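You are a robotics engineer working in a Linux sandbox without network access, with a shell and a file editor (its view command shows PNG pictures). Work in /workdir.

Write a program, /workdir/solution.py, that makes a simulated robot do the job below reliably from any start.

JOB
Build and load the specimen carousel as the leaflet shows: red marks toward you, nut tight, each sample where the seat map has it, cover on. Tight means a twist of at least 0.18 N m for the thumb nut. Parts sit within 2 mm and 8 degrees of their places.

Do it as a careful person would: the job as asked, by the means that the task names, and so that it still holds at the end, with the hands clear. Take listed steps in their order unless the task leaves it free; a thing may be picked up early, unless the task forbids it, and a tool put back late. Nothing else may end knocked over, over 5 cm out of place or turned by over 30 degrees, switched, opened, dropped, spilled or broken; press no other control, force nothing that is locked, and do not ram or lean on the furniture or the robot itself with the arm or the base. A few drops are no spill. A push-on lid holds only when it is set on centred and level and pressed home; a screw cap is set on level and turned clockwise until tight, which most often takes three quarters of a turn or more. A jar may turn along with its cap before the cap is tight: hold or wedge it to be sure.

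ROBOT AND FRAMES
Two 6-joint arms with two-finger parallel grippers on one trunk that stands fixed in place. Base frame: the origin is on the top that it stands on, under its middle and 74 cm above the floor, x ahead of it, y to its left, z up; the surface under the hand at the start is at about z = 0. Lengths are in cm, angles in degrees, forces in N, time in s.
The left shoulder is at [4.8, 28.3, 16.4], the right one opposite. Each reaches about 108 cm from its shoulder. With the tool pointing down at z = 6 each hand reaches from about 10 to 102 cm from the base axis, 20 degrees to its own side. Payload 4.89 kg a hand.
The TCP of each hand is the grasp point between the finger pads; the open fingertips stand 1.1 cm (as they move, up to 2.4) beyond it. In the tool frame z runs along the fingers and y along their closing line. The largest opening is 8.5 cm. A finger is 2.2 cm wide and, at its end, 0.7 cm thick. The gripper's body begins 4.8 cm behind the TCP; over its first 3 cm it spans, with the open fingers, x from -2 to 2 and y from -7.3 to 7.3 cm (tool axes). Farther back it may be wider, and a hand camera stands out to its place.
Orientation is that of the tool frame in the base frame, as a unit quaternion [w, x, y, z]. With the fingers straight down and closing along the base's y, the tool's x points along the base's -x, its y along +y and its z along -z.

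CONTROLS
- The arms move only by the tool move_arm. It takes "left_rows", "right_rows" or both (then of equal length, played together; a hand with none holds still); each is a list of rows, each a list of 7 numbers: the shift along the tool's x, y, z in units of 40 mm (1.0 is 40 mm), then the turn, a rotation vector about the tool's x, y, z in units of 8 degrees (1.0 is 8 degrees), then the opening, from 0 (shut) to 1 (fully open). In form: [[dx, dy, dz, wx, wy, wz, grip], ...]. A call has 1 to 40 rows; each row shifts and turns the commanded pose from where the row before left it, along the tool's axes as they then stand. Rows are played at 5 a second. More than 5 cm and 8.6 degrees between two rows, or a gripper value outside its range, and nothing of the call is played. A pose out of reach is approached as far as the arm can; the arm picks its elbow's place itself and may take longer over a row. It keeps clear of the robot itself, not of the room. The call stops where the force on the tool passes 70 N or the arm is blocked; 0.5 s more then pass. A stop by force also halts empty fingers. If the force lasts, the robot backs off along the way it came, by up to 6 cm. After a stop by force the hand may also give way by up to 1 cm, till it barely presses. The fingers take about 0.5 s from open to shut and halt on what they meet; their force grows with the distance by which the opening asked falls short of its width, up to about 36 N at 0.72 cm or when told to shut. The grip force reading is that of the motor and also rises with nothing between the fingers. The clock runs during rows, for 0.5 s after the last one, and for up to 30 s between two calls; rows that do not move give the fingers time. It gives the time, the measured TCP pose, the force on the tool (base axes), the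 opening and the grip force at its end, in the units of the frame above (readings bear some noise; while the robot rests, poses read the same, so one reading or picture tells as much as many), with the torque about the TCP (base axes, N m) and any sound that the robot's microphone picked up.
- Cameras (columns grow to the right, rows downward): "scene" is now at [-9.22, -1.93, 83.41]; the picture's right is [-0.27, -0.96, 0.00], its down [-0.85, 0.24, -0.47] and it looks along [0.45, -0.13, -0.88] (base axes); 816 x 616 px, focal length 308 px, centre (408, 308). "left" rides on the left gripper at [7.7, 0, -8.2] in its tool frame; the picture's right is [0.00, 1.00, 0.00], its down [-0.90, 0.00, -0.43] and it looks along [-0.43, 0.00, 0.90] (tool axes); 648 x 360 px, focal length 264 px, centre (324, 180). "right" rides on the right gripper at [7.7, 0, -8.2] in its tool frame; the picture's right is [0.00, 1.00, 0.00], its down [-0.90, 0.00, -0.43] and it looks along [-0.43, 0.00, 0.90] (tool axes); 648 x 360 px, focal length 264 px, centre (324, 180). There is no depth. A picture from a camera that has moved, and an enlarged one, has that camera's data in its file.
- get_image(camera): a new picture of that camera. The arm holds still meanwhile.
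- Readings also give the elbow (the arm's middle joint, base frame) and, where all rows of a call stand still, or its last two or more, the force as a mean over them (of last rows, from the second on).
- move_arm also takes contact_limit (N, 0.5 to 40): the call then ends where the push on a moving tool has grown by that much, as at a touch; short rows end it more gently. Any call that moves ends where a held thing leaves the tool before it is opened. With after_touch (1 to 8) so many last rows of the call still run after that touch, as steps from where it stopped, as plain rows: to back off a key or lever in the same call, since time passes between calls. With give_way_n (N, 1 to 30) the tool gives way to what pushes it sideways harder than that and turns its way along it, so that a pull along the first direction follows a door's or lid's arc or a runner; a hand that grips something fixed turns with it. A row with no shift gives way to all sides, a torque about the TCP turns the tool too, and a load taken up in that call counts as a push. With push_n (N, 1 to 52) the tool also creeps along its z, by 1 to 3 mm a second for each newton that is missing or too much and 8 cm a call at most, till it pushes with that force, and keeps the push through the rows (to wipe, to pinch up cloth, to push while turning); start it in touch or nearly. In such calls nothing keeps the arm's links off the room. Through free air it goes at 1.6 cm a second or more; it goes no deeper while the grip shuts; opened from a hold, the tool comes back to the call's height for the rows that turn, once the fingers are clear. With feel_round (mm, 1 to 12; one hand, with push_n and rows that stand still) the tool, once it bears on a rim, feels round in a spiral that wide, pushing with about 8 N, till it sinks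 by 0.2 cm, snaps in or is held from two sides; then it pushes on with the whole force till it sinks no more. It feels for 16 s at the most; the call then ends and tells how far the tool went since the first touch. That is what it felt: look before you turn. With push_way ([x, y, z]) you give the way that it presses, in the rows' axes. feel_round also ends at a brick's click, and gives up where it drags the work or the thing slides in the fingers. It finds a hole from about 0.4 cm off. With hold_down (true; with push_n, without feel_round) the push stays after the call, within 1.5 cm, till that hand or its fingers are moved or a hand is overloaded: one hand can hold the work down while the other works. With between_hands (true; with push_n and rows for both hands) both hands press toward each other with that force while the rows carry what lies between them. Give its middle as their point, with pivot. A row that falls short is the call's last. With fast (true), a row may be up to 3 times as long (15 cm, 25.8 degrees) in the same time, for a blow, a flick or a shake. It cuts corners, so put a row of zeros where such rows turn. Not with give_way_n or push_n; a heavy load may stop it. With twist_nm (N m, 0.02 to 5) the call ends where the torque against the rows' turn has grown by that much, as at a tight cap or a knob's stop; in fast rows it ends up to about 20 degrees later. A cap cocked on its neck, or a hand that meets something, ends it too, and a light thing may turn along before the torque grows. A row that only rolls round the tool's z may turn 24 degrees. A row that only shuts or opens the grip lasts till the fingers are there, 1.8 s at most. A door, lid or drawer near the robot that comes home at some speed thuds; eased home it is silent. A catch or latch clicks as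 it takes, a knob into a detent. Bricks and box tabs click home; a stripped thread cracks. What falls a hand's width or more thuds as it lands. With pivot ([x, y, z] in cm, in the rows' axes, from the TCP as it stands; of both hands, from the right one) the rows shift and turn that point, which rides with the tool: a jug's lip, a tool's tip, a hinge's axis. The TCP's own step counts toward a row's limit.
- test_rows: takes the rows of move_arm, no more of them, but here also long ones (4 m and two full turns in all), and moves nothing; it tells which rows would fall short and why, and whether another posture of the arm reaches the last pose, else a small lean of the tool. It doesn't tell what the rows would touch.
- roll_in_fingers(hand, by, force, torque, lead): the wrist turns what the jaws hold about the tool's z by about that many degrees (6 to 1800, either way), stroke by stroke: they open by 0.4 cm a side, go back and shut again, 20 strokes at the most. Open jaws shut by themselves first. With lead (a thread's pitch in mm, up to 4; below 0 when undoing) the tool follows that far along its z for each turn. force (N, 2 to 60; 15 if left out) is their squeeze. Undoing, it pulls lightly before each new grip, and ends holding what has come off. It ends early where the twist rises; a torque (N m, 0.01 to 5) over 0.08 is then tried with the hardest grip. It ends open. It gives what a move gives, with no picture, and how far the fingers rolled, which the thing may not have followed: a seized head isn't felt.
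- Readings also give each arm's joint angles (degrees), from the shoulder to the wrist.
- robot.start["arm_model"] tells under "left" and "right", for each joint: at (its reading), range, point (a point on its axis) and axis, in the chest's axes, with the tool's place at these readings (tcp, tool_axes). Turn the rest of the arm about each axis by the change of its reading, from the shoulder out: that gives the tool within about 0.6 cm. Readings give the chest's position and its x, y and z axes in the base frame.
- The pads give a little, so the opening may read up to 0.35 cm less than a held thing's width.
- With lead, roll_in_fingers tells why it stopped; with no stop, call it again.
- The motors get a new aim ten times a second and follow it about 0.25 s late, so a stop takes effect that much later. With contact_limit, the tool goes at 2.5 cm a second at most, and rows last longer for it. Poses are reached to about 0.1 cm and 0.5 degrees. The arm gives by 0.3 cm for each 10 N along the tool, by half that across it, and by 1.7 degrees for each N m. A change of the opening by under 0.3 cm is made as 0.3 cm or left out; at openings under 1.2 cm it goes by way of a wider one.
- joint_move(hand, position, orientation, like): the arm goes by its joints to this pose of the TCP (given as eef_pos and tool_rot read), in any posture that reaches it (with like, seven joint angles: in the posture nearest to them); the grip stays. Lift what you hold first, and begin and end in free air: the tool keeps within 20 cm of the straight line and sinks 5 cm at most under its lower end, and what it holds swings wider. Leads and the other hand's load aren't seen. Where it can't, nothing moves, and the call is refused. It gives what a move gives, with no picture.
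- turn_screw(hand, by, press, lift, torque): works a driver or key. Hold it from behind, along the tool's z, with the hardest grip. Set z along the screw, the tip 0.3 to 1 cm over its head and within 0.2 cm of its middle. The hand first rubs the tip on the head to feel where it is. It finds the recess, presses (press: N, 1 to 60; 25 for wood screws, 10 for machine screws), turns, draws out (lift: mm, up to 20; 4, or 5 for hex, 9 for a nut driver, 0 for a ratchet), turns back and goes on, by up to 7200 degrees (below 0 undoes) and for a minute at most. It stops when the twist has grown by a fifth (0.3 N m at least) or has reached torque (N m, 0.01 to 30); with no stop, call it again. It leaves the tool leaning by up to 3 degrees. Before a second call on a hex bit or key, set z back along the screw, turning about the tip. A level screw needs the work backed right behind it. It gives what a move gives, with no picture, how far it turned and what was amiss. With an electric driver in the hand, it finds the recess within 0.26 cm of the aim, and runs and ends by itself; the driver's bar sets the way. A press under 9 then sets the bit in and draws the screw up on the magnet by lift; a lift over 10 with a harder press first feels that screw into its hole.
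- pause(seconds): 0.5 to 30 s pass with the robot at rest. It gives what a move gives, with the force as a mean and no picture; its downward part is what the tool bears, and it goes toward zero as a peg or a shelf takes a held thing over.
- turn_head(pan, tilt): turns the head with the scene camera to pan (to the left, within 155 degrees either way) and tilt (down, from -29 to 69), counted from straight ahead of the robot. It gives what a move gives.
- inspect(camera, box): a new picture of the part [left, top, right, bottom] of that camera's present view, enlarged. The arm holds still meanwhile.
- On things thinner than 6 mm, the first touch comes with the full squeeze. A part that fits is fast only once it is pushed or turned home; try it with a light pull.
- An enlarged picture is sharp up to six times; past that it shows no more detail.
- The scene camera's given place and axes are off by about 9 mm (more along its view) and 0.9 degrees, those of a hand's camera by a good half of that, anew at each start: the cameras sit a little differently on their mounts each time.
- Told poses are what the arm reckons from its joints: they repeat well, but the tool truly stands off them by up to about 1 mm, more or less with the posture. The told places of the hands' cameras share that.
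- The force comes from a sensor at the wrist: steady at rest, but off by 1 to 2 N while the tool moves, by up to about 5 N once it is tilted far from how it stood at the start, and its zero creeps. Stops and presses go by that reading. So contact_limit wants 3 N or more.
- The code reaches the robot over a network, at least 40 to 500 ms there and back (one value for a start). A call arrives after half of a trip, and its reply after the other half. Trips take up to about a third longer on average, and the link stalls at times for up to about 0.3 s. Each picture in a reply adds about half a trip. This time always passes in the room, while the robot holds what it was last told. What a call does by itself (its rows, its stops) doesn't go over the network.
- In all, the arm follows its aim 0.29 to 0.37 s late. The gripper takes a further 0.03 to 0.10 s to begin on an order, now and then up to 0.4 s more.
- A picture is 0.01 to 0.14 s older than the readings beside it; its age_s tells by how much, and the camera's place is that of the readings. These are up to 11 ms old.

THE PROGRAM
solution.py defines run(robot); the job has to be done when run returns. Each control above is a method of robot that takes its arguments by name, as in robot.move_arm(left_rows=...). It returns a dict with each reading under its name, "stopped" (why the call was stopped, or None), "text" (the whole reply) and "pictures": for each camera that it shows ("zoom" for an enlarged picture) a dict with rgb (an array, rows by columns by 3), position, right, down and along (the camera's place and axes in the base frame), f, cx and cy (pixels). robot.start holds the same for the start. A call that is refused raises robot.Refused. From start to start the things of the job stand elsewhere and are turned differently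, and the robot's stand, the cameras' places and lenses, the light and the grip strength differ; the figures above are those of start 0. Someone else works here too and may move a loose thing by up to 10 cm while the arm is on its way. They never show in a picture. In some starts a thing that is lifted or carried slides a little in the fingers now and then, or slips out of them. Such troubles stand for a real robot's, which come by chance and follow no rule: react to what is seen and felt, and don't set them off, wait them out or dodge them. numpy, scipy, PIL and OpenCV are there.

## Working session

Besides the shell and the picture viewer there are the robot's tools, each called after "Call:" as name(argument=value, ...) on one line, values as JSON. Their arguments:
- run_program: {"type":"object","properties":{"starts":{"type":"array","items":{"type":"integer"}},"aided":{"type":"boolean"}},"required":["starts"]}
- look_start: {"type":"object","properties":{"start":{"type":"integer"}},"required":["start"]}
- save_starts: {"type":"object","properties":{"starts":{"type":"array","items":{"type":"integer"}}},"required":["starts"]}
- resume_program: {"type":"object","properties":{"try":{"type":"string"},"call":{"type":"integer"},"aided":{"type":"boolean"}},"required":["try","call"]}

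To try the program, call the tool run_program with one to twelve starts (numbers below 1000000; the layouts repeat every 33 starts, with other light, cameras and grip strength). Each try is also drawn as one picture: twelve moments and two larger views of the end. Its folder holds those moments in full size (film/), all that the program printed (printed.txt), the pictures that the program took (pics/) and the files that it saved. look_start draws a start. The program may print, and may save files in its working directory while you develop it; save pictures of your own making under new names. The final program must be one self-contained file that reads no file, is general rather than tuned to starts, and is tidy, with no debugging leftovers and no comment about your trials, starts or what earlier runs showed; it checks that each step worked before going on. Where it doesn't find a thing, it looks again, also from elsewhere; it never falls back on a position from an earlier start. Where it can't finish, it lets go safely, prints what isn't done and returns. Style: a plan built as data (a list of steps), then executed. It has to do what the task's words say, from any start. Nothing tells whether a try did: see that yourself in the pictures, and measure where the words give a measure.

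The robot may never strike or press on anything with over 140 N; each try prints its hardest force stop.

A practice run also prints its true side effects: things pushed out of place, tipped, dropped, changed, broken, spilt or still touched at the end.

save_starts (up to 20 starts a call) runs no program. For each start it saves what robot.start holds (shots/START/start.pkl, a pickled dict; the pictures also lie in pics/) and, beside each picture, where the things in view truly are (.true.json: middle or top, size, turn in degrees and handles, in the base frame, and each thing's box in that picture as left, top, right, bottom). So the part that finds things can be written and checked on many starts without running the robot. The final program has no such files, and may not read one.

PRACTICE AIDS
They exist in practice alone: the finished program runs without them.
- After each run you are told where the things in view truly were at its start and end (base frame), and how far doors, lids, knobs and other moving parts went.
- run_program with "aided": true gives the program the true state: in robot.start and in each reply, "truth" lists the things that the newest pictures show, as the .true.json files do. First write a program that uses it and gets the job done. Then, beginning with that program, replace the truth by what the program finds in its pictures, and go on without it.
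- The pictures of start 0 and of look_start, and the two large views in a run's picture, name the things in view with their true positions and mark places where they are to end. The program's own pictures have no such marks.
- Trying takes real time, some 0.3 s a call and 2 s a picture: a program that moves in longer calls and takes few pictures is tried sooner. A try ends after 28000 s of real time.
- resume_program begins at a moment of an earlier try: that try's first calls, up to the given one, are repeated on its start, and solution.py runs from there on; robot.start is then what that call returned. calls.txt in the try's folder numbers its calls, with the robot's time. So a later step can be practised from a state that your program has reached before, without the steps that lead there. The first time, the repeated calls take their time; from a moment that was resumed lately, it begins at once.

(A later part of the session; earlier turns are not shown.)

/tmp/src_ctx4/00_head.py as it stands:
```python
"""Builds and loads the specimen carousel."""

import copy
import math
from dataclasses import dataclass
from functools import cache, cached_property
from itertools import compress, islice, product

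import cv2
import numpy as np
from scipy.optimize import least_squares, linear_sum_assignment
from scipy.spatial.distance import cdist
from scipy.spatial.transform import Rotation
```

```bash
cd /workdir; ls; wc -l src/*.py dev/*.py
```

```text
dev
pics
runs
shots
solution.py
src
start0
    14 src/00_head.py
   189 src/10_geom.py
   225 src/20_shapes.py
   240 src/30_view.py
   158 src/40_arm.py
   110 src/45_route.py
   110 src/50_hand.py
   107 src/55_cell.py
   127 src/65_plan_view.py
   147 src/70_find.py
    55 src/75_survey.py
   262 src/80_moves.py
   249 src/85_skills.py
    66 src/90_plan.py
    41 dev/aid.py
     5 dev/build.py
    43 dev/bundle.py
    19 dev/cal.py
    15 dev/chk.py
    28 dev/col.py
    16 dev/data.py
    28 dev/dbg.py
    47 dev/exp1.py
    17 dev/fake.py
    45 dev/feas.py
    18 dev/m1.py
    22 dev/m2.py
    50 dev/m3.py
    28 dev/m4.py
    28 dev/m5.py
    15 dev/mont.py
  2085 dev/sol.py
     6 dev/t1.py
    15 dev/t2.py
     4 dev/t3.py
    12 dev/t4.py
    25 dev/t5.py
    15 dev/t6.py
    18 dev/t7.py
    11 dev/t8.py
    58 dev/wrap.py
    57 dev/xlib.py
  4830 total
```

```bash
cd /workdir; cat src/00_head.py src/10_geom.py src/20_shapes.py
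```

```text
"""Builds and loads the specimen carousel."""

import copy
import math
from contextlib import suppress
from dataclasses import dataclass
from functools import cache, cached_property
from itertools import compress, islice, product, takewhile, zip_longest

import cv2
import numpy as np
from scipy.optimize import least_squares, linear_sum_assignment
from scipy.spatial.distance import cdist
from scipy.spatial.transform import Rotation
# ---------------------------------------------------------------- geometry
# Lengths are in cm and angles in degrees. A pose is a 4 x 4 matrix.

UP = np.array([0.0, 0.0, 1.0])


def unit(v):
    v = np.asarray(v, float)
    return v / np.maximum(np.linalg.norm(v, axis=-1, keepdims=True), 1e-12)


def wrap(angle, period=360.0):
    return (angle + period / 2) % period - period / 2


def heading(v):
    return math.degrees(math.atan2(v[1], v[0]))


def bearing(angle):
    return np.array([math.cos(math.radians(angle)), math.sin(math.radians(angle)), 0.0])


def turn(axis, angle=1.0):
    """Rotation matrix for the rotation vector axis * angle."""
    return cv2.Rodrigues(np.radians(np.asarray(axis, float) * angle))[0]


def turn_vector(rotation):
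    return np.degrees(Rotation.from_matrix(rotation).as_rotvec())


def pose_of(point=(0, 0, 0), rotation=None):
    pose = np.eye(4)
    pose[:3, 3] = point
    if rotation is not None:
        pose[:3, :3] = rotation
    return pose


def upright(point, yaw=0.0):
    return pose_of(point, turn(UP, yaw))


def inverse(pose):
    return pose_of(-pose[:3, :3].T @ pose[:3, 3], pose[:3, :3].T)


def place(pose, points):
    return np.asarray(points, float) @ pose[:3, :3].T + pose[:3, 3]


def shifted(pose, by):
    return pose_of(pose[:3, 3] + by, pose[:3, :3])


def lifted(pose, by):
    return shifted(pose, UP * by)


def swung(pose, about, rotation):
    """The pose turned about a point."""
    return pose_of(about + rotation @ (pose[:3, 3] - about), rotation @ pose[:3, :3])


def yaw_of(pose):
    return heading(pose[:3, 0])


def tilt_of(pose):
    return math.degrees(math.acos(np.clip(pose[2, 2], -1, 1)))


def gap(a, b):
    return float(np.linalg.norm(np.asarray(a)[:2] - np.asarray(b)[:2]))


def circle(radius, count, at=(0, 0)):
    angles = np.arange(count) * 2 * np.pi / count
    return np.c_[np.cos(angles), np.sin(angles)] * radius + at


def rectangle(half_x, half_y, at=(0, 0)):
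    return np.array([[1, 1], [-1, 1], [-1, -1], [1, -1]]) * [half_x, half_y] + np.array(at, float)


def segment_gaps(points, start, ends):
    """The distance of each point from each of the segments that fan out from start."""
    ways, points = np.atleast_2d(ends) - start, points - start
    lengths, dots = np.sum(ways ** 2, 1) + 1e-9, points @ ways.T
    share = np.clip(dots / lengths, 0, 1)
    return np.sqrt(np.maximum(np.sum(points ** 2, 1)[:, None] - 2 * share * dots + share ** 2 * lengths, 0))


class Convex:
    """A convex body that hides what lies behind it: its faces, and a ball round it."""

    def __init__(self, normals, offsets, ball):
        self.normals, self.offsets, self.ball = normals, offsets, ball

    @classmethod
    def prism(cls, corners, low, high):
        sides = np.roll(corners, -1, 0) - corners
        normals = unit(np.c_[sides[:, 1], -sides[:, 0], np.zeros(len(sides))])
        radius = math.hypot(np.linalg.norm(corners - corners.mean(0), axis=1).max(), (high - low) / 2)
        return cls(np.vstack([normals, UP, -UP]), np.r_[np.sum(normals[:, :2] * corners, 1), high, -low],
                   np.r_[corners.mean(0), (low + high) / 2, radius])

    def placed(self, pose, grown=0.0):
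        normals = self.normals @ pose[:3, :3].T
        return Convex(normals, self.offsets + normals @ pose[:3, 3] + grown,
                      np.r_[place(pose, self.ball[:3]), self.ball[3] + 2 * grown])

    def hides(self, points, eye):
        depth = self.offsets - 0.012 - points @ self.normals.T
        rate = (eye - points) @ self.normals.T
        crossing = depth / np.where(np.abs(rate) < 1e-9, 1e-9, rate)
        enters = np.where(rate < 0, crossing, 0).max(1)
        leaves = np.where(rate >= 0, crossing, 1).min(1)
        return np.maximum(enters, 0) < np.minimum(leaves, 1)


class Shape:
    """A part as upright convex prisms and the edges that show on them."""

    def __init__(self, spacing):
        self.spacing = spacing
        self.bodies, self.barrels = [], []
        self.points, self.tangents = np.zeros((0, 3)), np.zeros((0, 3))

    @cached_property
    def middle(self):
        return UP * (self.points[:, 2].min() + self.points[:, 2].max()) / 2

    def line(self, start, end):
        start, end = np.array(start, float), np.array(end, float)
        count = max(2, int(np.linalg.norm(end - start) / self.spacing))
        along = np.linspace(0.08, 0.92, count)[:, None]
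        self.points = np.vstack([self.points, start + along * (end - start)])
        self.tangents = np.vstack([self.tangents, np.tile(unit(end - start), (count, 1))])
        return self

    def outline(self, corners, z):
        for a, b in zip(corners, np.roll(corners, -1, 0)):
            self.line([*a, z], [*b, z])
        return self

    def ring(self, radius, z, at=(0, 0)):
        count = max(14, int(2 * np.pi * radius / self.spacing))
        spokes = circle(1, count)
        self.points = np.vstack([self.points, np.c_[spokes * radius + at, np.full(count, z)]])
        self.tangents = np.vstack([self.tangents, np.c_[-spokes[:, 1], spokes[:, 0], np.zeros(count)]])
        return self

    def prism(self, corners, low, high, foot=True):
        self.bodies.append(Convex.prism(corners, low, high))
        self.outline(corners, high)
        if foot:
            self.outline(corners, low)
        for corner in corners:
            self.line([*corner, low], [*corner, high])
        return self

    def barrel(self, radius, low, high, at=(0, 0), foot=True, top=True):
        self.bodies.append(Convex.prism(circle(radius, 24 if radius > 0.5 else 12, at), low, high))
        self.barrels.append((np.array(at, float), radius, low, high))
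        for z, shown in ((low, foot), (high, top)):
            if shown:
                self.ring(radius, z, at)
        return self

    def edges(self, eye):
        """The edge points that show from eye, and their directions, with the outlines of round parts."""
        points, tangents = [self.points], [self.tangents]
        for at, radius, low, high in self.barrels:
            count = int((high - low) / self.spacing)
            half = math.degrees(math.acos(min(1.0, radius / max(gap(eye, at), 1e-6))))
            for side in (-half, half) if count and half > 30 else ():
                foot = np.r_[at, 0] + radius * bearing(heading(eye[:2] - at) + side)
                points.append(foot + np.outer(low + (np.arange(count) + 0.5) / count * (high - low), UP))
                tangents.append(np.tile(UP, (count, 1)))
        points, tangents = np.vstack(points), np.vstack(tangents)
        for body in self.bodies:
            seen = ~body.hides(points, eye)
            points, tangents = points[seen], tangents[seen]
        return points, tangents

    def blockers(self, pose, grown=0.0):
        return [body.placed(pose, grown) for body in self.bodies]
# ---------------------------------------------------------------- the parts
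# Each part's frame has its origin under its middle and, once in place, x toward the back.

STAND_HALF, STAND_PLATE, STAND_TOP, DOWEL_TOP = (4.45, 6.12), 1.0, 3.5, 4.5
SHUTTLE_TOP, POST_TOP, INDEX_AT = 1.4, 5.5, 1.85
SLEEVE_TOP, NUT_TOP = 1.2, 1.2
FLANGE_TOP, PLATE_TOP, HUB_TOP, SEAT_CIRCLE = 0.17, 0.8, 2.0, 4.3
PIN_TOP, DISC_TOP, SAMPLE_TOP, DISC_RADIUS = 0.84, 1.2, 2.07, 0.95
COVER_TOP, KNOB_TOP = 3.7, 5.4
RACK_TOP = 1.6
TABLE_COLOUR = np.array([160.0, 145.0, 112.0])
DOWELS = ((-0.6, 1.7), (-0.6, -1.7))


def stand_shape():
    shape = Shape(0.2).prism(rectangle(*STAND_HALF), 0, STAND_PLATE, foot=False)
    shape.prism(rectangle(2.36, 2.95), STAND_PLATE, STAND_TOP - 0.03)
    for screw in rectangle(3.5, 5.2):
        shape.ring(0.44, 1.25, screw)
    for at, radius in zip(DOWELS, (0.29, 0.19)):
        shape.barrel(radius, STAND_TOP, DOWEL_TOP - 0.11, at, foot=False).ring(radius - 0.11, DOWEL_TOP, at)
    return shape


def rack_shape():
    shape = Shape(0.3).prism(rectangle(4.4, 11.2), 0, RACK_TOP, foot=False)
    for x in (-2.3, 2.3):
        for y in range(-2, 3):
            shape.ring(0.17, RACK_TOP, (x, 4.5 * y))
    return shape


def shuttle_shape():
    shape = Shape(0.12).prism(rectangle(2.3, 2.7), 0, SHUTTLE_TOP, foot=False)
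    for at, radius in zip(DOWELS, (0.34, 0.24)):
        shape.ring(radius, SHUTTLE_TOP, at)
    shape.barrel(0.4, SHUTTLE_TOP, POST_TOP - 0.15, foot=False, top=False).ring(0.3, POST_TOP)
    shape.barrel(0.2, SHUTTLE_TOP, 3.58, (INDEX_AT, 0), foot=False, top=False)
    return shape.ring(0.08, 3.73, (INDEX_AT, 0))


def turret_shape():
    sunk = PLATE_TOP - 0.12
    shape = Shape(0.2).barrel(6.02, 0, FLANGE_TOP, foot=False).barrel(5.6, FLANGE_TOP, sunk, top=False)
    shape.ring(5.59, PLATE_TOP).barrel(1.22, PLATE_TOP, HUB_TOP).ring(0.43, HUB_TOP)
    for at, bore in [((INDEX_AT, 0), 0.23)] + [(seat, 0.17) for seat in circle(SEAT_CIRCLE, 10)]:
        shape.ring(bore + 0.08, PLATE_TOP, at).ring(bore, sunk, at)
    return shape


def turret_marks():
    """What tells the turret's seats apart: the index hole and the red arrow."""
    shape = Shape(0.07).ring(0.31, PLATE_TOP, (INDEX_AT, 0)).ring(0.23, PLATE_TOP - 0.12, (INDEX_AT, 0))
    for side in (-1, 1):
        shape.line([-2.3, 0, PLATE_TOP], [-1.35, side * 0.5, PLATE_TOP])
    shape.bodies.append(Convex.prism(circle(1.22, 24), PLATE_TOP, HUB_TOP))
    return shape


def sleeve_shape():
    return Shape(0.08).barrel(1.07, 0, SLEEVE_TOP, foot=False).ring(0.51, SLEEVE_TOP)


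def nut_shape():
    shape = Shape(0.08).barrel(1.33, 0, NUT_TOP - 0.1, foot=False, top=False)
    return shape.ring(1.22, NUT_TOP).ring(0.46, NUT_TOP)


def cover_shape():
    shape = Shape(0.15).barrel(1.08, COVER_TOP, KNOB_TOP - 0.15, top=False).ring(0.95, KNOB_TOP)
    return shape.ring(6.0, COVER_TOP).ring(6.0, 0).ring(5.66, 0)


@cache
def sample_shape(sides):
    """With so many sides to its crystal: 0 for a round one, and None for the cup."""
    shape = Shape(0.07).barrel(0.16, 0, PIN_TOP, top=False).barrel(DISC_RADIUS, PIN_TOP, DISC_TOP)
    if sides is None:
        return shape.barrel(0.74, DISC_TOP, SAMPLE_TOP).ring(0.25, SAMPLE_TOP)
    if sides:
        return shape.prism(circle(0.82, sides) @ turn(UP, 90)[:2, :2], DISC_TOP, SAMPLE_TOP)
    return shape.barrel(0.74, DISC_TOP, SAMPLE_TOP)


@dataclass(eq=False)
class Kind:
    """A kind of thing: its edges, the room it takes up, and where it belongs on the stand."""
    name: str
    shape: Shape
    body: tuple                # layers of (low, high, half sizes, radius)
    seat: np.ndarray = None    # its final pose in the stand's frame
    period: float = 0.0        # the turn after which it looks the same; 0 for a round thing
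    colour: tuple = None       # of a small thing; a sample's is that of its crystal

    @property
    def height(self):
        return self.body[-1][1]

    @property
    def radius(self):
        return max(math.hypot(*half) + radius for _, _, half, radius in self.body)

    @property
    def is_sample(self):
        return self in SAMPLES

    def middle(self, pose):
        return place(pose, UP * self.height / 2)

    def solids(self, pose):
        return [Solid.standing(pose, *layer) for layer in self.body]

    def laid(self, rotation, middle, floor):
        """The pose that is turned so and rests on the floor, with its middle over that point."""
        pose = pose_of(middle - rotation @ UP * self.height / 2, rotation)
        return lifted(pose, floor - self.outside(pose)[:, 2].min())

    def outside(self, pose):
        return place(pose, self.hull[:, :3])

    @cached_property
    def rests(self):
        """The rotations in which it may lie free: on its foot, and for a sample also on its rim, side or top."""
        ways = [(0, [0])] + [(41, range(0, 360, 20)), (107, range(0, 360, 15)), (180, [0])] * self.is_sample
        spins = np.arange(0, self.period or 1, 15 if self.is_sample else 3)
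        return [[turn(bearing(side), tilt) @ turn(UP, spin) for side in sides for spin in spins] for tilt, sides in ways]

    @cached_property
    def hull(self):
        """Points on its outside, as balls with no radius."""
        rims = [(circle(radius, 12) if radius else rectangle(*half), z)
                for low, high, half, radius in self.body for z in (low, high)]
        return np.vstack([np.c_[rim, np.full(len(rim), z), np.zeros(len(rim))] for rim, z in rims])


def round_layer(low, high, radius):
    return low, high, (0, 0), radius


def sample_kind(name, seat, sides, colour):
    spot = SEAT_CIRCLE * bearing(180 + 36 * (seat - 1)) + UP * (TURRET_LEVEL + PLATE_TOP - PIN_TOP)
    body = (round_layer(0, PIN_TOP, 0.16), round_layer(PIN_TOP, DISC_TOP, DISC_RADIUS),
            round_layer(DISC_TOP, SAMPLE_TOP, 0.8))
    return Kind(name, sample_shape(sides), body, pose_of(spot), 360 / sides if sides else 0.0, colour)


TURRET_LEVEL = STAND_TOP + SHUTTLE_TOP + SLEEVE_TOP
STAND = Kind("stand", stand_shape(), ((0, 1.2, STAND_HALF, 0), (0, STAND_TOP, (2.4, 3.0), 0),
                                      (0, DOWEL_TOP, (0.9, 2.0), 0)), np.eye(4), 360)
RACK = Kind("rack", rack_shape(), ((0, RACK_TOP, (4.4, 11.2), 0),), period=180)
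SHUTTLE = Kind("shuttle", shuttle_shape(), ((0, SHUTTLE_TOP, (2.3, 2.7), 0), (0, 3.8, (2.0, 0.3), 0),
                                            round_layer(0, POST_TOP, 0.4)), pose_of(UP * STAND_TOP), 360)
SLEEVE = Kind("sleeve", sleeve_shape(), (round_layer(0, SLEEVE_TOP, 1.07),), pose_of(UP * (STAND_TOP + SHUTTLE_TOP)),
              colour=(198, 162, 49))
TURRET = Kind("turret", turret_shape(), (round_layer(0, PLATE_TOP, 6.03), round_layer(0, HUB_TOP, 1.21)),
              pose_of(UP * TURRET_LEVEL), 360)
NUT = Kind("thumb nut", nut_shape(), (round_layer(0, NUT_TOP, 1.33),), pose_of(UP * (TURRET_LEVEL + HUB_TOP)),
           colour=(68, 66, 63))
COVER = Kind("cover", cover_shape(), (round_layer(0, COVER_TOP, 6.0), round_layer(0, KNOB_TOP, 1.07)),
             pose_of(UP * (TURRET_LEVEL + FLANGE_TOP)))
SAMPLES = [sample_kind(name, seat, sides, colour) for seat, (name, sides, colour) in enumerate([
    ("beam current cup", None, (163, 161, 154)),
    ("garnet", 6, (183, 57, 52)),
    ("alumina", 0, (223, 221, 211)),
    ("malachite", 4, (61, 145, 71)),
    ("sulphur", 5, (212, 197, 45)),
    ("graphite", 0, (53, 50, 47)),
    ("rhodonite", 4, (219, 144, 172)),
    ("azurite", 5, (60, 95, 189)),
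    ("carnelian", 4, (220, 115, 40)),
    ("fluorite", 6, (113, 61, 157)),
], 1)]
SMALL = [SLEEVE, NUT, *SAMPLES]
PARTS = [SHUTTLE, SLEEVE, TURRET, NUT, *SAMPLES, COVER]


@dataclass
class Fit:
    """How a part is held and how it goes on."""
    width: float     # between the fingers
    lowest: float    # the level on the part that the fingertips stay above
    level: float     # where it is pinched when it lies on its side
    onto: Kind       # the part whose picture tells where the seat is
    entry: float     # the height above the seat at which it may first touch
    engaged: float   # the height below which it has gone in
    above: float     # the height from which the hand looks at the seat
    aside: float     # how far the hand draws its load out of the way for that


FITS = {SHUTTLE: Fit(5.4, 0.08, 0.7, STAND, 1.0, 0.6, 2.4, 5),
        SLEEVE: Fit(2.14, 0, 0.6, SHUTTLE, 4.1, 3.0, 5.3, 0),
        TURRET: Fit(2.42, PLATE_TOP, 1.4, SHUTTLE, 2.9, 0.85, 4.3, 7),
        NUT: Fit(2.6, 0, 0.6, TURRET, 0.9, 0.88, 2.1, 0),
        COVER: Fit(2.14, COVER_TOP, 4.5, TURRET, 0.7, 0.4, 4.5, 7),
        **{kind: Fit(2 * DISC_RADIUS, 0, (PIN_TOP + DISC_TOP) / 2, TURRET, PIN_TOP, 0.45, 2.3, 0) for kind in SAMPLES}}


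@dataclass(eq=False)
class Board:
    """A card that leans back over its foot plate."""
    half: tuple
    top: float
    lean: float

    def solids(self, pose):
        card = pose @ pose_of([-self.half[0], 0, 0], turn([0, 1, 0], self.lean)) @ pose_of([0.3, 0, 0])
        return [Solid.standing(pose, 0, 0.4, self.half),
                Solid.standing(card, 0, self.top / math.cos(math.radians(self.lean)), (0.3, self.half[1])),
                Solid.standing(pose @ pose_of([self.half[0] - 3.5, 0, 0]), 0, 18, (3.5, self.half[1]))]

    def rim(self, inset):
        """Points that far inside the card's foot and sides."""
        depth, width = self.half
        foot = [[inset - depth, y, 0] for y in np.linspace(2 - width, width - 2, 16)]
        slope = math.tan(math.radians(self.lean))
        return np.array(foot + [[z * slope - depth, side * (width - inset), z] for z in CARD_LEVELS for side in (-1, 1)])


CARD_LEVELS = (3, 6, 9, 12, 15, 18, 21, 24)
BOARDS = LEAFLET, SEAT_MAP = Board((9.65, 21.0), 26.6, 29.0), Board((8.2, 12.0), 25.7, 26.5)


def beyond_boards(stand):
    """The card of the next workplace, which stands back to back with the leaflet."""
    return Board((9.65, 20.3), 26.2, 29.0).solids(stand @ upright((53.1, 0, 0), 180))
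```

```bash
cd /workdir; cat src/30_view.py src/40_arm.py
```

```text
# ---------------------------------------------------------------- fitting shapes to pictures

CHANCE = 0.4    # how well a wrong edge may seem to be borne out


class View:
    """A picture with its pinhole camera. The mount corrects the camera's told pose."""

    def __init__(self, picture):
        self.rgb = picture["rgb"]
        axes = np.array([picture["right"], picture["down"], picture["along"]], float).T
        self.told = pose_of(picture["position"], Rotation.from_matrix(axes).as_matrix())
        self.mount, self.cast = np.eye(4), np.ones(3)
        self.f = float(picture["f"])
        self.centre = np.array([picture["cx"], picture["cy"]], float) - 0.5
        self.size = np.array(self.rgb.shape[1::-1])
        self.blockers, self.balls = [], np.zeros((0, 4))
        self.blurs = {}

    def behind(self, blockers):
        """The same view with more things in the way."""
        view = copy.copy(self)
        view.blockers = self.blockers + blockers
        return view

    @property
    def pose(self):
        return self.told @ self.mount

    @property
    def eye(self):
        return self.pose[:3, 3]

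    def project(self, points):
        local = place(inverse(self.pose), points)
        return self.centre + self.f * local[..., :2] / np.maximum(local[..., 2:], 1e-3)

    def scale(self, point):
        """Pixels to a cm at that point."""
        return self.f / np.maximum(place(inverse(self.pose), point)[..., 2], 1e-3)

    def on_level(self, pixels, z):
        flat = (np.asarray(pixels, float) - self.centre) / self.f
        rays = np.concatenate([flat, np.ones_like(flat[..., :1])], -1) @ self.pose[:3, :3].T
        return self.eye + rays * (z - self.eye[2]) / np.minimum(rays[..., 2:], -1e-3)

    def shows(self, points, margin=2.0):
        """Which points lie in the picture and behind none of the known blockers."""
        points = np.atleast_2d(points)
        pixels = self.project(points)
        clear = np.all((pixels >= margin) & (pixels <= self.size - 1 - margin), 1)
        if not clear.any():
            return clear
        eye, middle = self.eye, points[clear].mean(0)
        spread = np.linalg.norm(points[clear] - middle, axis=1).max()
        bounds = np.vstack([*(body.ball for body in self.blockers), self.balls])
        near = segment_gaps(bounds[:, :3], eye, middle)[:, 0] < bounds[:, 3] + spread
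        for body in compress(self.blockers, near):
            clear[clear] = ~body.hides(points[clear], eye)
        balls = self.balls[near[len(self.blockers):]]
        clear[clear] = np.all(segment_gaps(balls[:, :3], eye, points[clear]) > balls[:, 3:], 0)
        return clear

    def resolves(self, points):
        """Which points show from near and steeply enough to make out small things."""
        steep = unit(self.eye - points)[:, 2]
        return self.shows(points, 12) & (steep > 0.65) & (self.scale(points) * np.sqrt(np.abs(steep)) > 5)

    def read(self, pixels, blur=0.7):
        """Colours at pixel positions, given as an array of rows by columns by 2."""
        level = max(0, round(2 * math.log2(blur / 0.7)))
        if level not in self.blurs:
            self.blurs[level] = cv2.GaussianBlur(np.float32(self.rgb), (0, 0), 0.7 * 2 ** (level / 2))
        return cv2.remap(self.blurs[level], pixels.astype(np.float32), None, cv2.INTER_LINEAR,
                         borderMode=cv2.BORDER_REPLICATE)

    def colours(self, points, blur=0.7):
        return self.read(self.project(points)[None], blur)[0]

    def plan_view(self, cells):
        """The colours of a grid's cells, and which of them show."""
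        return self.read(self.project(cells)), self.shows(cells.reshape(-1, 3)).reshape(cells.shape[:2])

    def visible_edges(self, shape, pose):
        points, tangents = shape.edges(place(inverse(pose), self.eye))
        points, tangents = place(pose, points), tangents @ pose[:3, :3].T
        seen = self.shows(points)
        return points[seen], tangents[seen]

    def match(self, points, tangents, reach):
        """For each edge point: its normal in the picture, the way to the nearest clear edge, and that edge's strength."""
        pixels = self.project(points)
        along = unit(self.project(points + 0.01 * tangents) - pixels)
        normals = along[:, ::-1] * [1, -1]
        step = max(0.5, reach / 10)
        offsets = np.arange(-12, 13) * step
        across = pixels[:, None] + normals[:, None] * offsets[:, None]
        profile = sum(self.read(across + along[:, None] * side * max(1.0, step), 0.8 * step)
                      for side in (-1.5, 0, 1.5)) / 3
        profile = profile * 8 / np.sqrt(profile.mean(1, keepdims=True) + 4)
        slope = np.linalg.norm(profile[:, 2:] - profile[:, :-2], axis=2) / min(2 * step, 2.0)
        before, here, after = slope[:, :-2], slope[:, 1:-1], slope[:, 2:]
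        merit = np.where((here >= before) & (here > after), np.sqrt(here), 0)
        merit = merit * np.exp(-0.5 * (offsets[2:-2] / (0.6 * reach)) ** 2)
        rows, best = np.arange(len(points)), merit.argmax(1)
        before, here, after = before[rows, best], here[rows, best], after[rows, best]
        fraction = np.clip(0.5 * (before - after) / np.minimum(before - 2 * here + after, -1e-6), -1, 1)
        strength = np.where(merit[rows, best] > 0, here ** 2 / (here ** 2 + 16), 0)
        return normals, offsets[2:-2][best] + fraction * step, strength

    def slopes(self, points, normals):
        """How far each edge point moves along its normal in the picture for a shift of the point."""
        local = place(inverse(self.pose), points)
        inward = -np.sum(normals * local[:, :2], 1) / local[:, 2]
        return (np.c_[normals, inward] * (self.f / local[:, 2:])) @ self.pose[:3, :3].T


def edge_terms(view, shape, pose, reach):
    """Weighted least-squares rows that pull the shape's edges onto the picture's."""
    points, tangents = view.visible_edges(shape, pose)
    if len(points) < 5:
        return np.zeros((0, 3)), np.zeros((0, 3)), np.zeros(0)
    pixels = max(2.0, reach * view.scale(pose[:3, 3]))
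    normals, offsets, strength = view.match(points, tangents, pixels)
    spread = pixels / 2.5
    weights = np.sqrt(strength) / (1 + (offsets / (1.3 * spread)) ** 2) / spread
    return points, view.slopes(points, normals) * weights[:, None], offsets * weights


def edge_marks(view, shape, pose, tolerance):
    """For each visible edge point, how well the picture bears it out: from 0 to 1."""
    points, tangents = view.visible_edges(shape, pose)
    if len(points) < 5:
        return np.zeros(0)
    pixels = max(1.0, tolerance * view.scale(pose[:3, 3]))
    _, offsets, strength = view.match(points, tangents, 2.5 * pixels)
    return strength * np.exp(-0.5 * (offsets / pixels) ** 2)


def agreement(view, shape, pose, tolerance=0.03):
    """The share of the shape's visible edges that the picture bears out."""
    marks = edge_marks(view, shape, pose, tolerance)
    return float(marks.sum() / max(len(marks), 30))


def evidence(view, shape, pose):
    """The length of edge that the pose explains, less a price for all that it claims."""
    return float(np.sum(edge_marks(view, shape, pose, 0.03) - CHANCE) * shape.spacing)


def edge_field(colours, spread, wanted=True):
    """The edges in a picture, spread over so many pixels: strength times the cosine and sine of twice the direction."""
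    shades = 16 * np.sqrt(colours + 4)
    across, down = (cv2.Sobel(shades, -1, *order, scale=1 / 8) for order in ((1, 0), (0, 1)))
    field = np.sum((across + 1j * down) ** 2, 2)
    power, way = np.abs(field), np.exp(0.5j * np.angle(field))
    pixels, step = np.dstack(np.indices(power.shape)[::-1]), np.dstack([way.real, way.imag])
    beside = [cv2.remap(power, np.float32(pixels + side * step), None, cv2.INTER_LINEAR) for side in (-1, 1)]
    field *= wanted * (power >= np.maximum(*beside)) / (power + 16)
    return cv2.GaussianBlur(np.float32(np.dstack([field.real, field.imag]) * 2.5 * spread), (0, 0), spread)


def correlate(field, offsets, directions, half):
    """For each place at least half a stencil inside the field: how many of the edge points round it lie on edges."""
    columns, rows = np.clip(np.rint(offsets) + half, 0, 2 * half).astype(int).T
    doubled = (unit(directions) @ [1j, -1]) ** 2
    stencil = np.zeros((2 * half + 1, 2 * half + 1, 2), np.float32)
    np.add.at(stencil, (rows, columns), np.c_[doubled.real, doubled.imag])
    return cv2.matchTemplate(field, stencil, cv2.TM_CCORR)


def search(view, shape, poses, reach, tolerance):
    """The one of the poses whose edges the picture bears out best, once slid on its level by up to reach."""
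    middle = np.mean([place(pose, shape.middle) for pose in poses], 0)
    centre, stride = view.project(middle), max(1.0, tolerance * view.scale(middle) / 1.2)
    scale = view.scale(middle) / stride
    half = int(1.3 * scale * np.linalg.norm(shape.points - shape.middle, axis=1).max()) + 2
    slack = int(reach * scale) + 1
    window = np.dstack(np.indices([2 * (half + slack) + 1] * 2)[::-1]) - half - slack
    field = edge_field(view.read(centre + window * stride, 0.6 * stride), 1.2)
    best, found = -np.inf, poses[0]
    for pose in poses:
        points, tangents = view.visible_edges(shape, pose)
        if len(points) < 5:
            continue
        pixels = view.project(points)
        scores = correlate(field, (pixels - centre) / stride, view.project(points + 0.01 * tangents) - pixels, half)
        _, score, _, at = cv2.minMaxLoc(scores - CHANCE * len(points))
        if score > best:
            anchor = points.mean(0)
            moved = view.on_level(view.project(anchor) + np.subtract(at, slack) * stride, anchor[2])
            best, found = score, shifted(pose, moved - anchor)
    return found


def fit(view, shape, pose, reach, shift=(1, 1, 0.001), swing=(0.01, 0.01, 30), finest=0.02):
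    """Moves the pose till the shape's edges lie on the picture's.

    shift and swing say how far the first pose may be off, along and about the base's axes."""
    stiffness = 1 / np.r_[shift, np.radians(swing)] ** 2
    moved = np.zeros(6)
    rounds = int(2.5 * math.log2(max(reach / finest, 1.0))) + 3
    for span in np.maximum(reach * 0.5 ** (np.arange(rounds) / 2.5), finest):
        middle = place(pose, shape.middle)
        points, slopes, offsets = edge_terms(view, shape, pose, span)
        rows = np.c_[slopes, np.cross(points - middle, slopes)]
        step = np.linalg.solve(np.diag(stiffness) + rows.T @ rows, rows.T @ offsets - stiffness * moved)
        moved += step
        pose = shifted(swung(pose, middle, turn(np.degrees(step[3:]))), step[:3])
    return pose


def spot_stand(view, guess):
    """The stand's pose as this one view shows it, whatever the camera's error."""
    along = unit(guess[:3, 3] - view.eye)
    for reach, depths, yaws in ((2.5, (-1, 0, 1), (-3, 0, 3)), (0.6, np.arange(-1.5, 1.6, 0.5), (-1.5, 0, 1.5))):
        poses = [shifted(guess @ upright((0, 0, 0), yaw), along * depth) for depth in depths for yaw in yaws]
        guess = search(view, STAND.shape, poses, reach, 0.1)
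    return fit(view, STAND.shape, guess, 0.3, (1, 1, 1), (1, 1, 3), 0.03)


def calibrate(sights, stand):
    """The camera's mount and the stand's pose that agree with all sights: pairs of a view and the stand as it shows it."""
    marks = []
    for view, seen in sights:
        points = view.visible_edges(STAND.shape, seen)[0][::4]
        marks.append((view, place(inverse(seen), points), place(inverse(view.pose), points)))

    def unpack(x):
        return pose_of(x[:3], turn(x[3:6])), stand @ upright([*x[6:8], 0], x[8])

    def misses(x):
        mount, pose = unpack(x)
        parts = [x / 20]
        for view, points, seen in marks:
            local = place(inverse(view.pose @ mount) @ pose, points)
            parts.append(np.ravel(local[:, :2] * seen[:, 2:] / local[:, 2:] - seen[:, :2]))
        return np.concatenate(parts)

    return unpack(least_squares(misses, np.zeros(9)).x)
# ---------------------------------------------------------------- the arms and the room round them
# The left arm is the mirror image of the right one. Joints: pan, lift, elbow and three of the wrist.

SHOULDER = np.array([6.0, -42.0, 16.4])
UPPER_ARM, FOREARM, WRIST_OFFSET, WRIST_LINK, HAND_LENGTH = 42.5, 39.2, 13.4, 10.0, 24.2
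JOINT_LOW = np.array([-166, -90, 10, -60, 25, -170])
JOINT_HIGH = np.array([166, 105, 157.5, 265, 155, 170])
MIRROR = {"right": np.eye(4), "left": np.diag([1.0, -1.0, 1.0, 1.0])}
FULL_OPENING = 8.5
GRIPPER_BODY = np.array([[0, 0, -10, 4.1], [0, 0, -14, 4.3], [8, 0, -9.6, 2.4], [5, 0, -11.5, 2.3], [-4.3, 0, -10, 2.6],
                         *([0, y, -7, 2.2] for y in (-5.1, -2, 2, 5.1))])


def tool_down(yaw, pitch=0.0):
    """Fingers down, the camera on the side opposite yaw; pitch swings the fingers toward yaw."""
    return turn(UP, yaw) @ turn([0, 1, 0], 180 - pitch)


def finger_length(opening):
    """How far the fingertips stand beyond the TCP."""
    return float(np.interp(opening, [1.3, 2.1, 3.0, 4.2, 6.0, 8.5], [2.45, 2.43, 2.36, 2.24, 1.88, 1.12]))


def joints_for(side, pose):
    """The joint angles that bring the tool to the pose, or None."""
    pose = MIRROR[side] @ pose @ MIRROR[side]
    along = pose[:3, 2]
    wrist = pose[:3, 3] - HAND_LENGTH * along - SHOULDER
    radius = math.hypot(*wrist[:2])
    if radius < WRIST_OFFSET + 1:
        return None
    pan = wrap(heading(wrist) - math.degrees(math.asin(WRIST_OFFSET / radius)))
    out, across = bearing(pan), bearing(pan + 90)
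    link = unit(np.cross(along, across))
    far, high = (wrist - WRIST_LINK * link) @ out, (wrist - WRIST_LINK * link)[2]
    bend = (far ** 2 + high ** 2 - UPPER_ARM ** 2 - FOREARM ** 2) / (2 * UPPER_ARM * FOREARM)
    if abs(bend) > 1:
        return None
    elbow = math.acos(bend)
    lift = math.atan2(far, high) - math.atan2(FOREARM * math.sin(elbow), UPPER_ARM + FOREARM * bend)
    nod = wrap(math.degrees(lift + elbow - math.atan2(link @ out, link[2]))) + 90
    swivel = math.acos(np.clip(along @ across, -1, 1))
    roll = math.atan2(-pose[:3, 0] @ np.cross(along, link), -pose[:3, 0] @ link)
    joints = np.array([pan, math.degrees(lift), math.degrees(elbow), nod, math.degrees(swivel), math.degrees(roll)])
    return joints if np.all((joints >= JOINT_LOW) & (joints <= JOINT_HIGH)) else None


def balls(start, end, radius, count):
    return np.c_[np.linspace(start, end, count), np.full(count, radius)]


def arm_at(side, joints):
    """The tool's pose, and balls (x, y, z, radius) that fill the upper arm, the forearm and the wrist."""
    out, across = bearing(joints[0]), bearing(joints[0] + 90)
    lift, bend, nod, swivel, roll = np.radians(joints[1:])

    def leaning(angle):
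        return math.sin(angle) * out + math.cos(angle) * UP

    elbow = SHOULDER + UPPER_ARM * leaning(lift)
    wrist = elbow + FOREARM * leaning(lift + bend)
    link = leaning(lift + bend - nod + math.pi / 2)
    knuckle = wrist + WRIST_OFFSET * across + WRIST_LINK * link
    along = math.cos(swivel) * across + math.sin(swivel) * np.cross(across, link)
    front = -math.cos(roll) * link - math.sin(roll) * np.cross(along, link)
    pose = pose_of(knuckle + HAND_LENGTH * along, np.c_[front, np.cross(along, front), along])
    upper = np.vstack([balls(SHOULDER - 14 * UP, SHOULDER, 7.0, 4), balls(SHOULDER, SHOULDER + 15 * across, 6.4, 4),
                       balls(SHOULDER + 13.8 * across, elbow + 13.8 * across, 5.2, 10),
                       balls(elbow + 15 * across, elbow, 6.2, 3)])
    fore = balls(elbow + 0.7 * across, wrist + 0.7 * across, 4.3, 11)
    inner = wrist + WRIST_OFFSET * across
    outer = np.vstack([balls(wrist - 2 * across, inner, 4.3, 4), balls(inner - 2 * link, knuckle, 4.3, 4),
                       balls(knuckle - 2 * along, knuckle + 10 * along, 4.3, 4)])
    mirror = MIRROR[side]
    return mirror @ pose @ mirror, upper @ mirror, fore @ mirror, outer @ mirror


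@cache
def finger_balls(opening):
    """Balls that fill both fingers, in the tool's frame."""
    tip, half = finger_length(opening), opening / 2
    finger = [[x, half + out, tip, 0] for x in (-1.1, 1.1) for out in (0, 0.68)]
    finger += [[x, half + 0.35, tip - 0.37, 0.37] for x in (-0.75, -0.25, 0.25, 0.75)]
    finger += [[x, half + 0.66, tip - z, 0.7] for x in (-0.42, 0.42) for z in (1.3, 2.2, 3.1)]
    finger += [[0, half + 1.5, tip - 4.8, 1.5], [0, 3.6 + 0.5 * half, -4.6, 1.8]]
    return np.vstack([finger, finger @ MIRROR["left"]])


def hand_balls(opening):
    return np.vstack([finger_balls(opening), GRIPPER_BODY])


def placed_balls(pose, local):
    return np.c_[place(pose, local[:, :3]), local[:, 3]]


def grown(spheres, by):
    return np.c_[spheres[:, :3], spheres[:, 3] + by]


def lowest_of(pose, local):
    return float(np.min(place(pose, local[:, :3])[:, 2] - local[:, 3]))


def ball_gap(one, other):
    return float(np.min(cdist(one[:, :3], other[:, :3]) - one[:, 3:] - other[:, 3]))


class Solid:
    """An obstacle: a box about the pose, grown round its upright edges by radius."""

    def __init__(self, pose, half, radius=0.0):
        self.pose, self.back, self.half, self.radius = pose, inverse(pose), np.array(half, float), radius
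        self.top = pose[2, 3] + np.abs(pose[2, :3]) @ self.half + radius * math.hypot(*pose[2, :2])

    @classmethod
    def standing(cls, pose, low, high, half=(0, 0), radius=0.0):
        return cls(pose @ pose_of(UP * (low + high) / 2), [*half, (high - low) / 2], radius)

    def distance(self, points):
        x, y, z = (np.abs(place(self.back, points)) - self.half).T
        flat = np.hypot(np.maximum(x, 0), np.maximum(y, 0)) + np.minimum(np.maximum(x, y), 0) - self.radius
        return np.hypot(np.maximum(flat, 0), np.maximum(z, 0)) + np.minimum(np.maximum(flat, z), 0)

    def blocker(self, grown=0.0):
        spokes = circle(1, 12) @ turn(UP, 15)[:2, :2]
        outline = spokes * (self.radius + 1e-3) + np.sign(spokes) * self.half[:2]
        return Convex.prism(outline if self.radius else rectangle(*self.half[:2]), -self.half[2], self.half[2]).placed(
            self.pose, grown)


def solid_gaps(solids, spheres):
    """How far each ball is from the nearest solid."""
    return np.min([solid.distance(spheres[:, :3]) for solid in solids], axis=0) - spheres[:, 3]


def clearances(solids, poses, local):
    """The gap that the balls leave at each pose. Solids that lie wholly below them don't count."""
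    poses = np.array(poses)
    points = np.einsum("nij,mj->nmi", poses[:, :3, :3], local[:, :3]) + poses[:, None, :3, 3]
    lowest, least = np.min(points[..., 2] - local[:, 3], 1), np.full(len(poses), 3.0)
    reach = np.max(np.linalg.norm(local[:, :3], axis=1) + local[:, 3])
    for solid in solids:
        near = (solid.top > lowest - 0.03) & (solid.distance(poses[:, :3, 3]) < reach + 3)
        if near.any():
            gaps = solid.distance(points[near].reshape(-1, 3)).reshape(near.sum(), -1) - local[:, 3]
            least[near] = np.minimum(least[near], gaps.min(1))
    return least


TABLE = Solid.standing(np.eye(4), -20, 0, (200, 200))
MAST = [Solid.standing(np.eye(4), 0, 4.4, radius=5.0), Solid.standing(np.eye(4), 0, 9, radius=4.2),
        Solid.standing(pose_of([-2, 0, 0]), 9, 11, (8.8, 2.0), 0.5),
        Solid.standing(pose_of([-1, 0, 10], turn([0, 1, 0], -13.3)), 0, 25, radius=2.7),
        Solid.standing(pose_of([-7.5, 0, 0]), 30, 72, (2, 0), 2.8),
        Solid.standing(pose_of([-10, 0, 0]), 70, 90, radius=9)]
BOUNDS = [Solid.standing(pose_of(middle), -20, 200, half)
          for middle, half in (((0, 130, 0), (200, 50)), ((0, -130, 0), (200, 50)), ((-90, 0, 0), (50, 200)))]
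```

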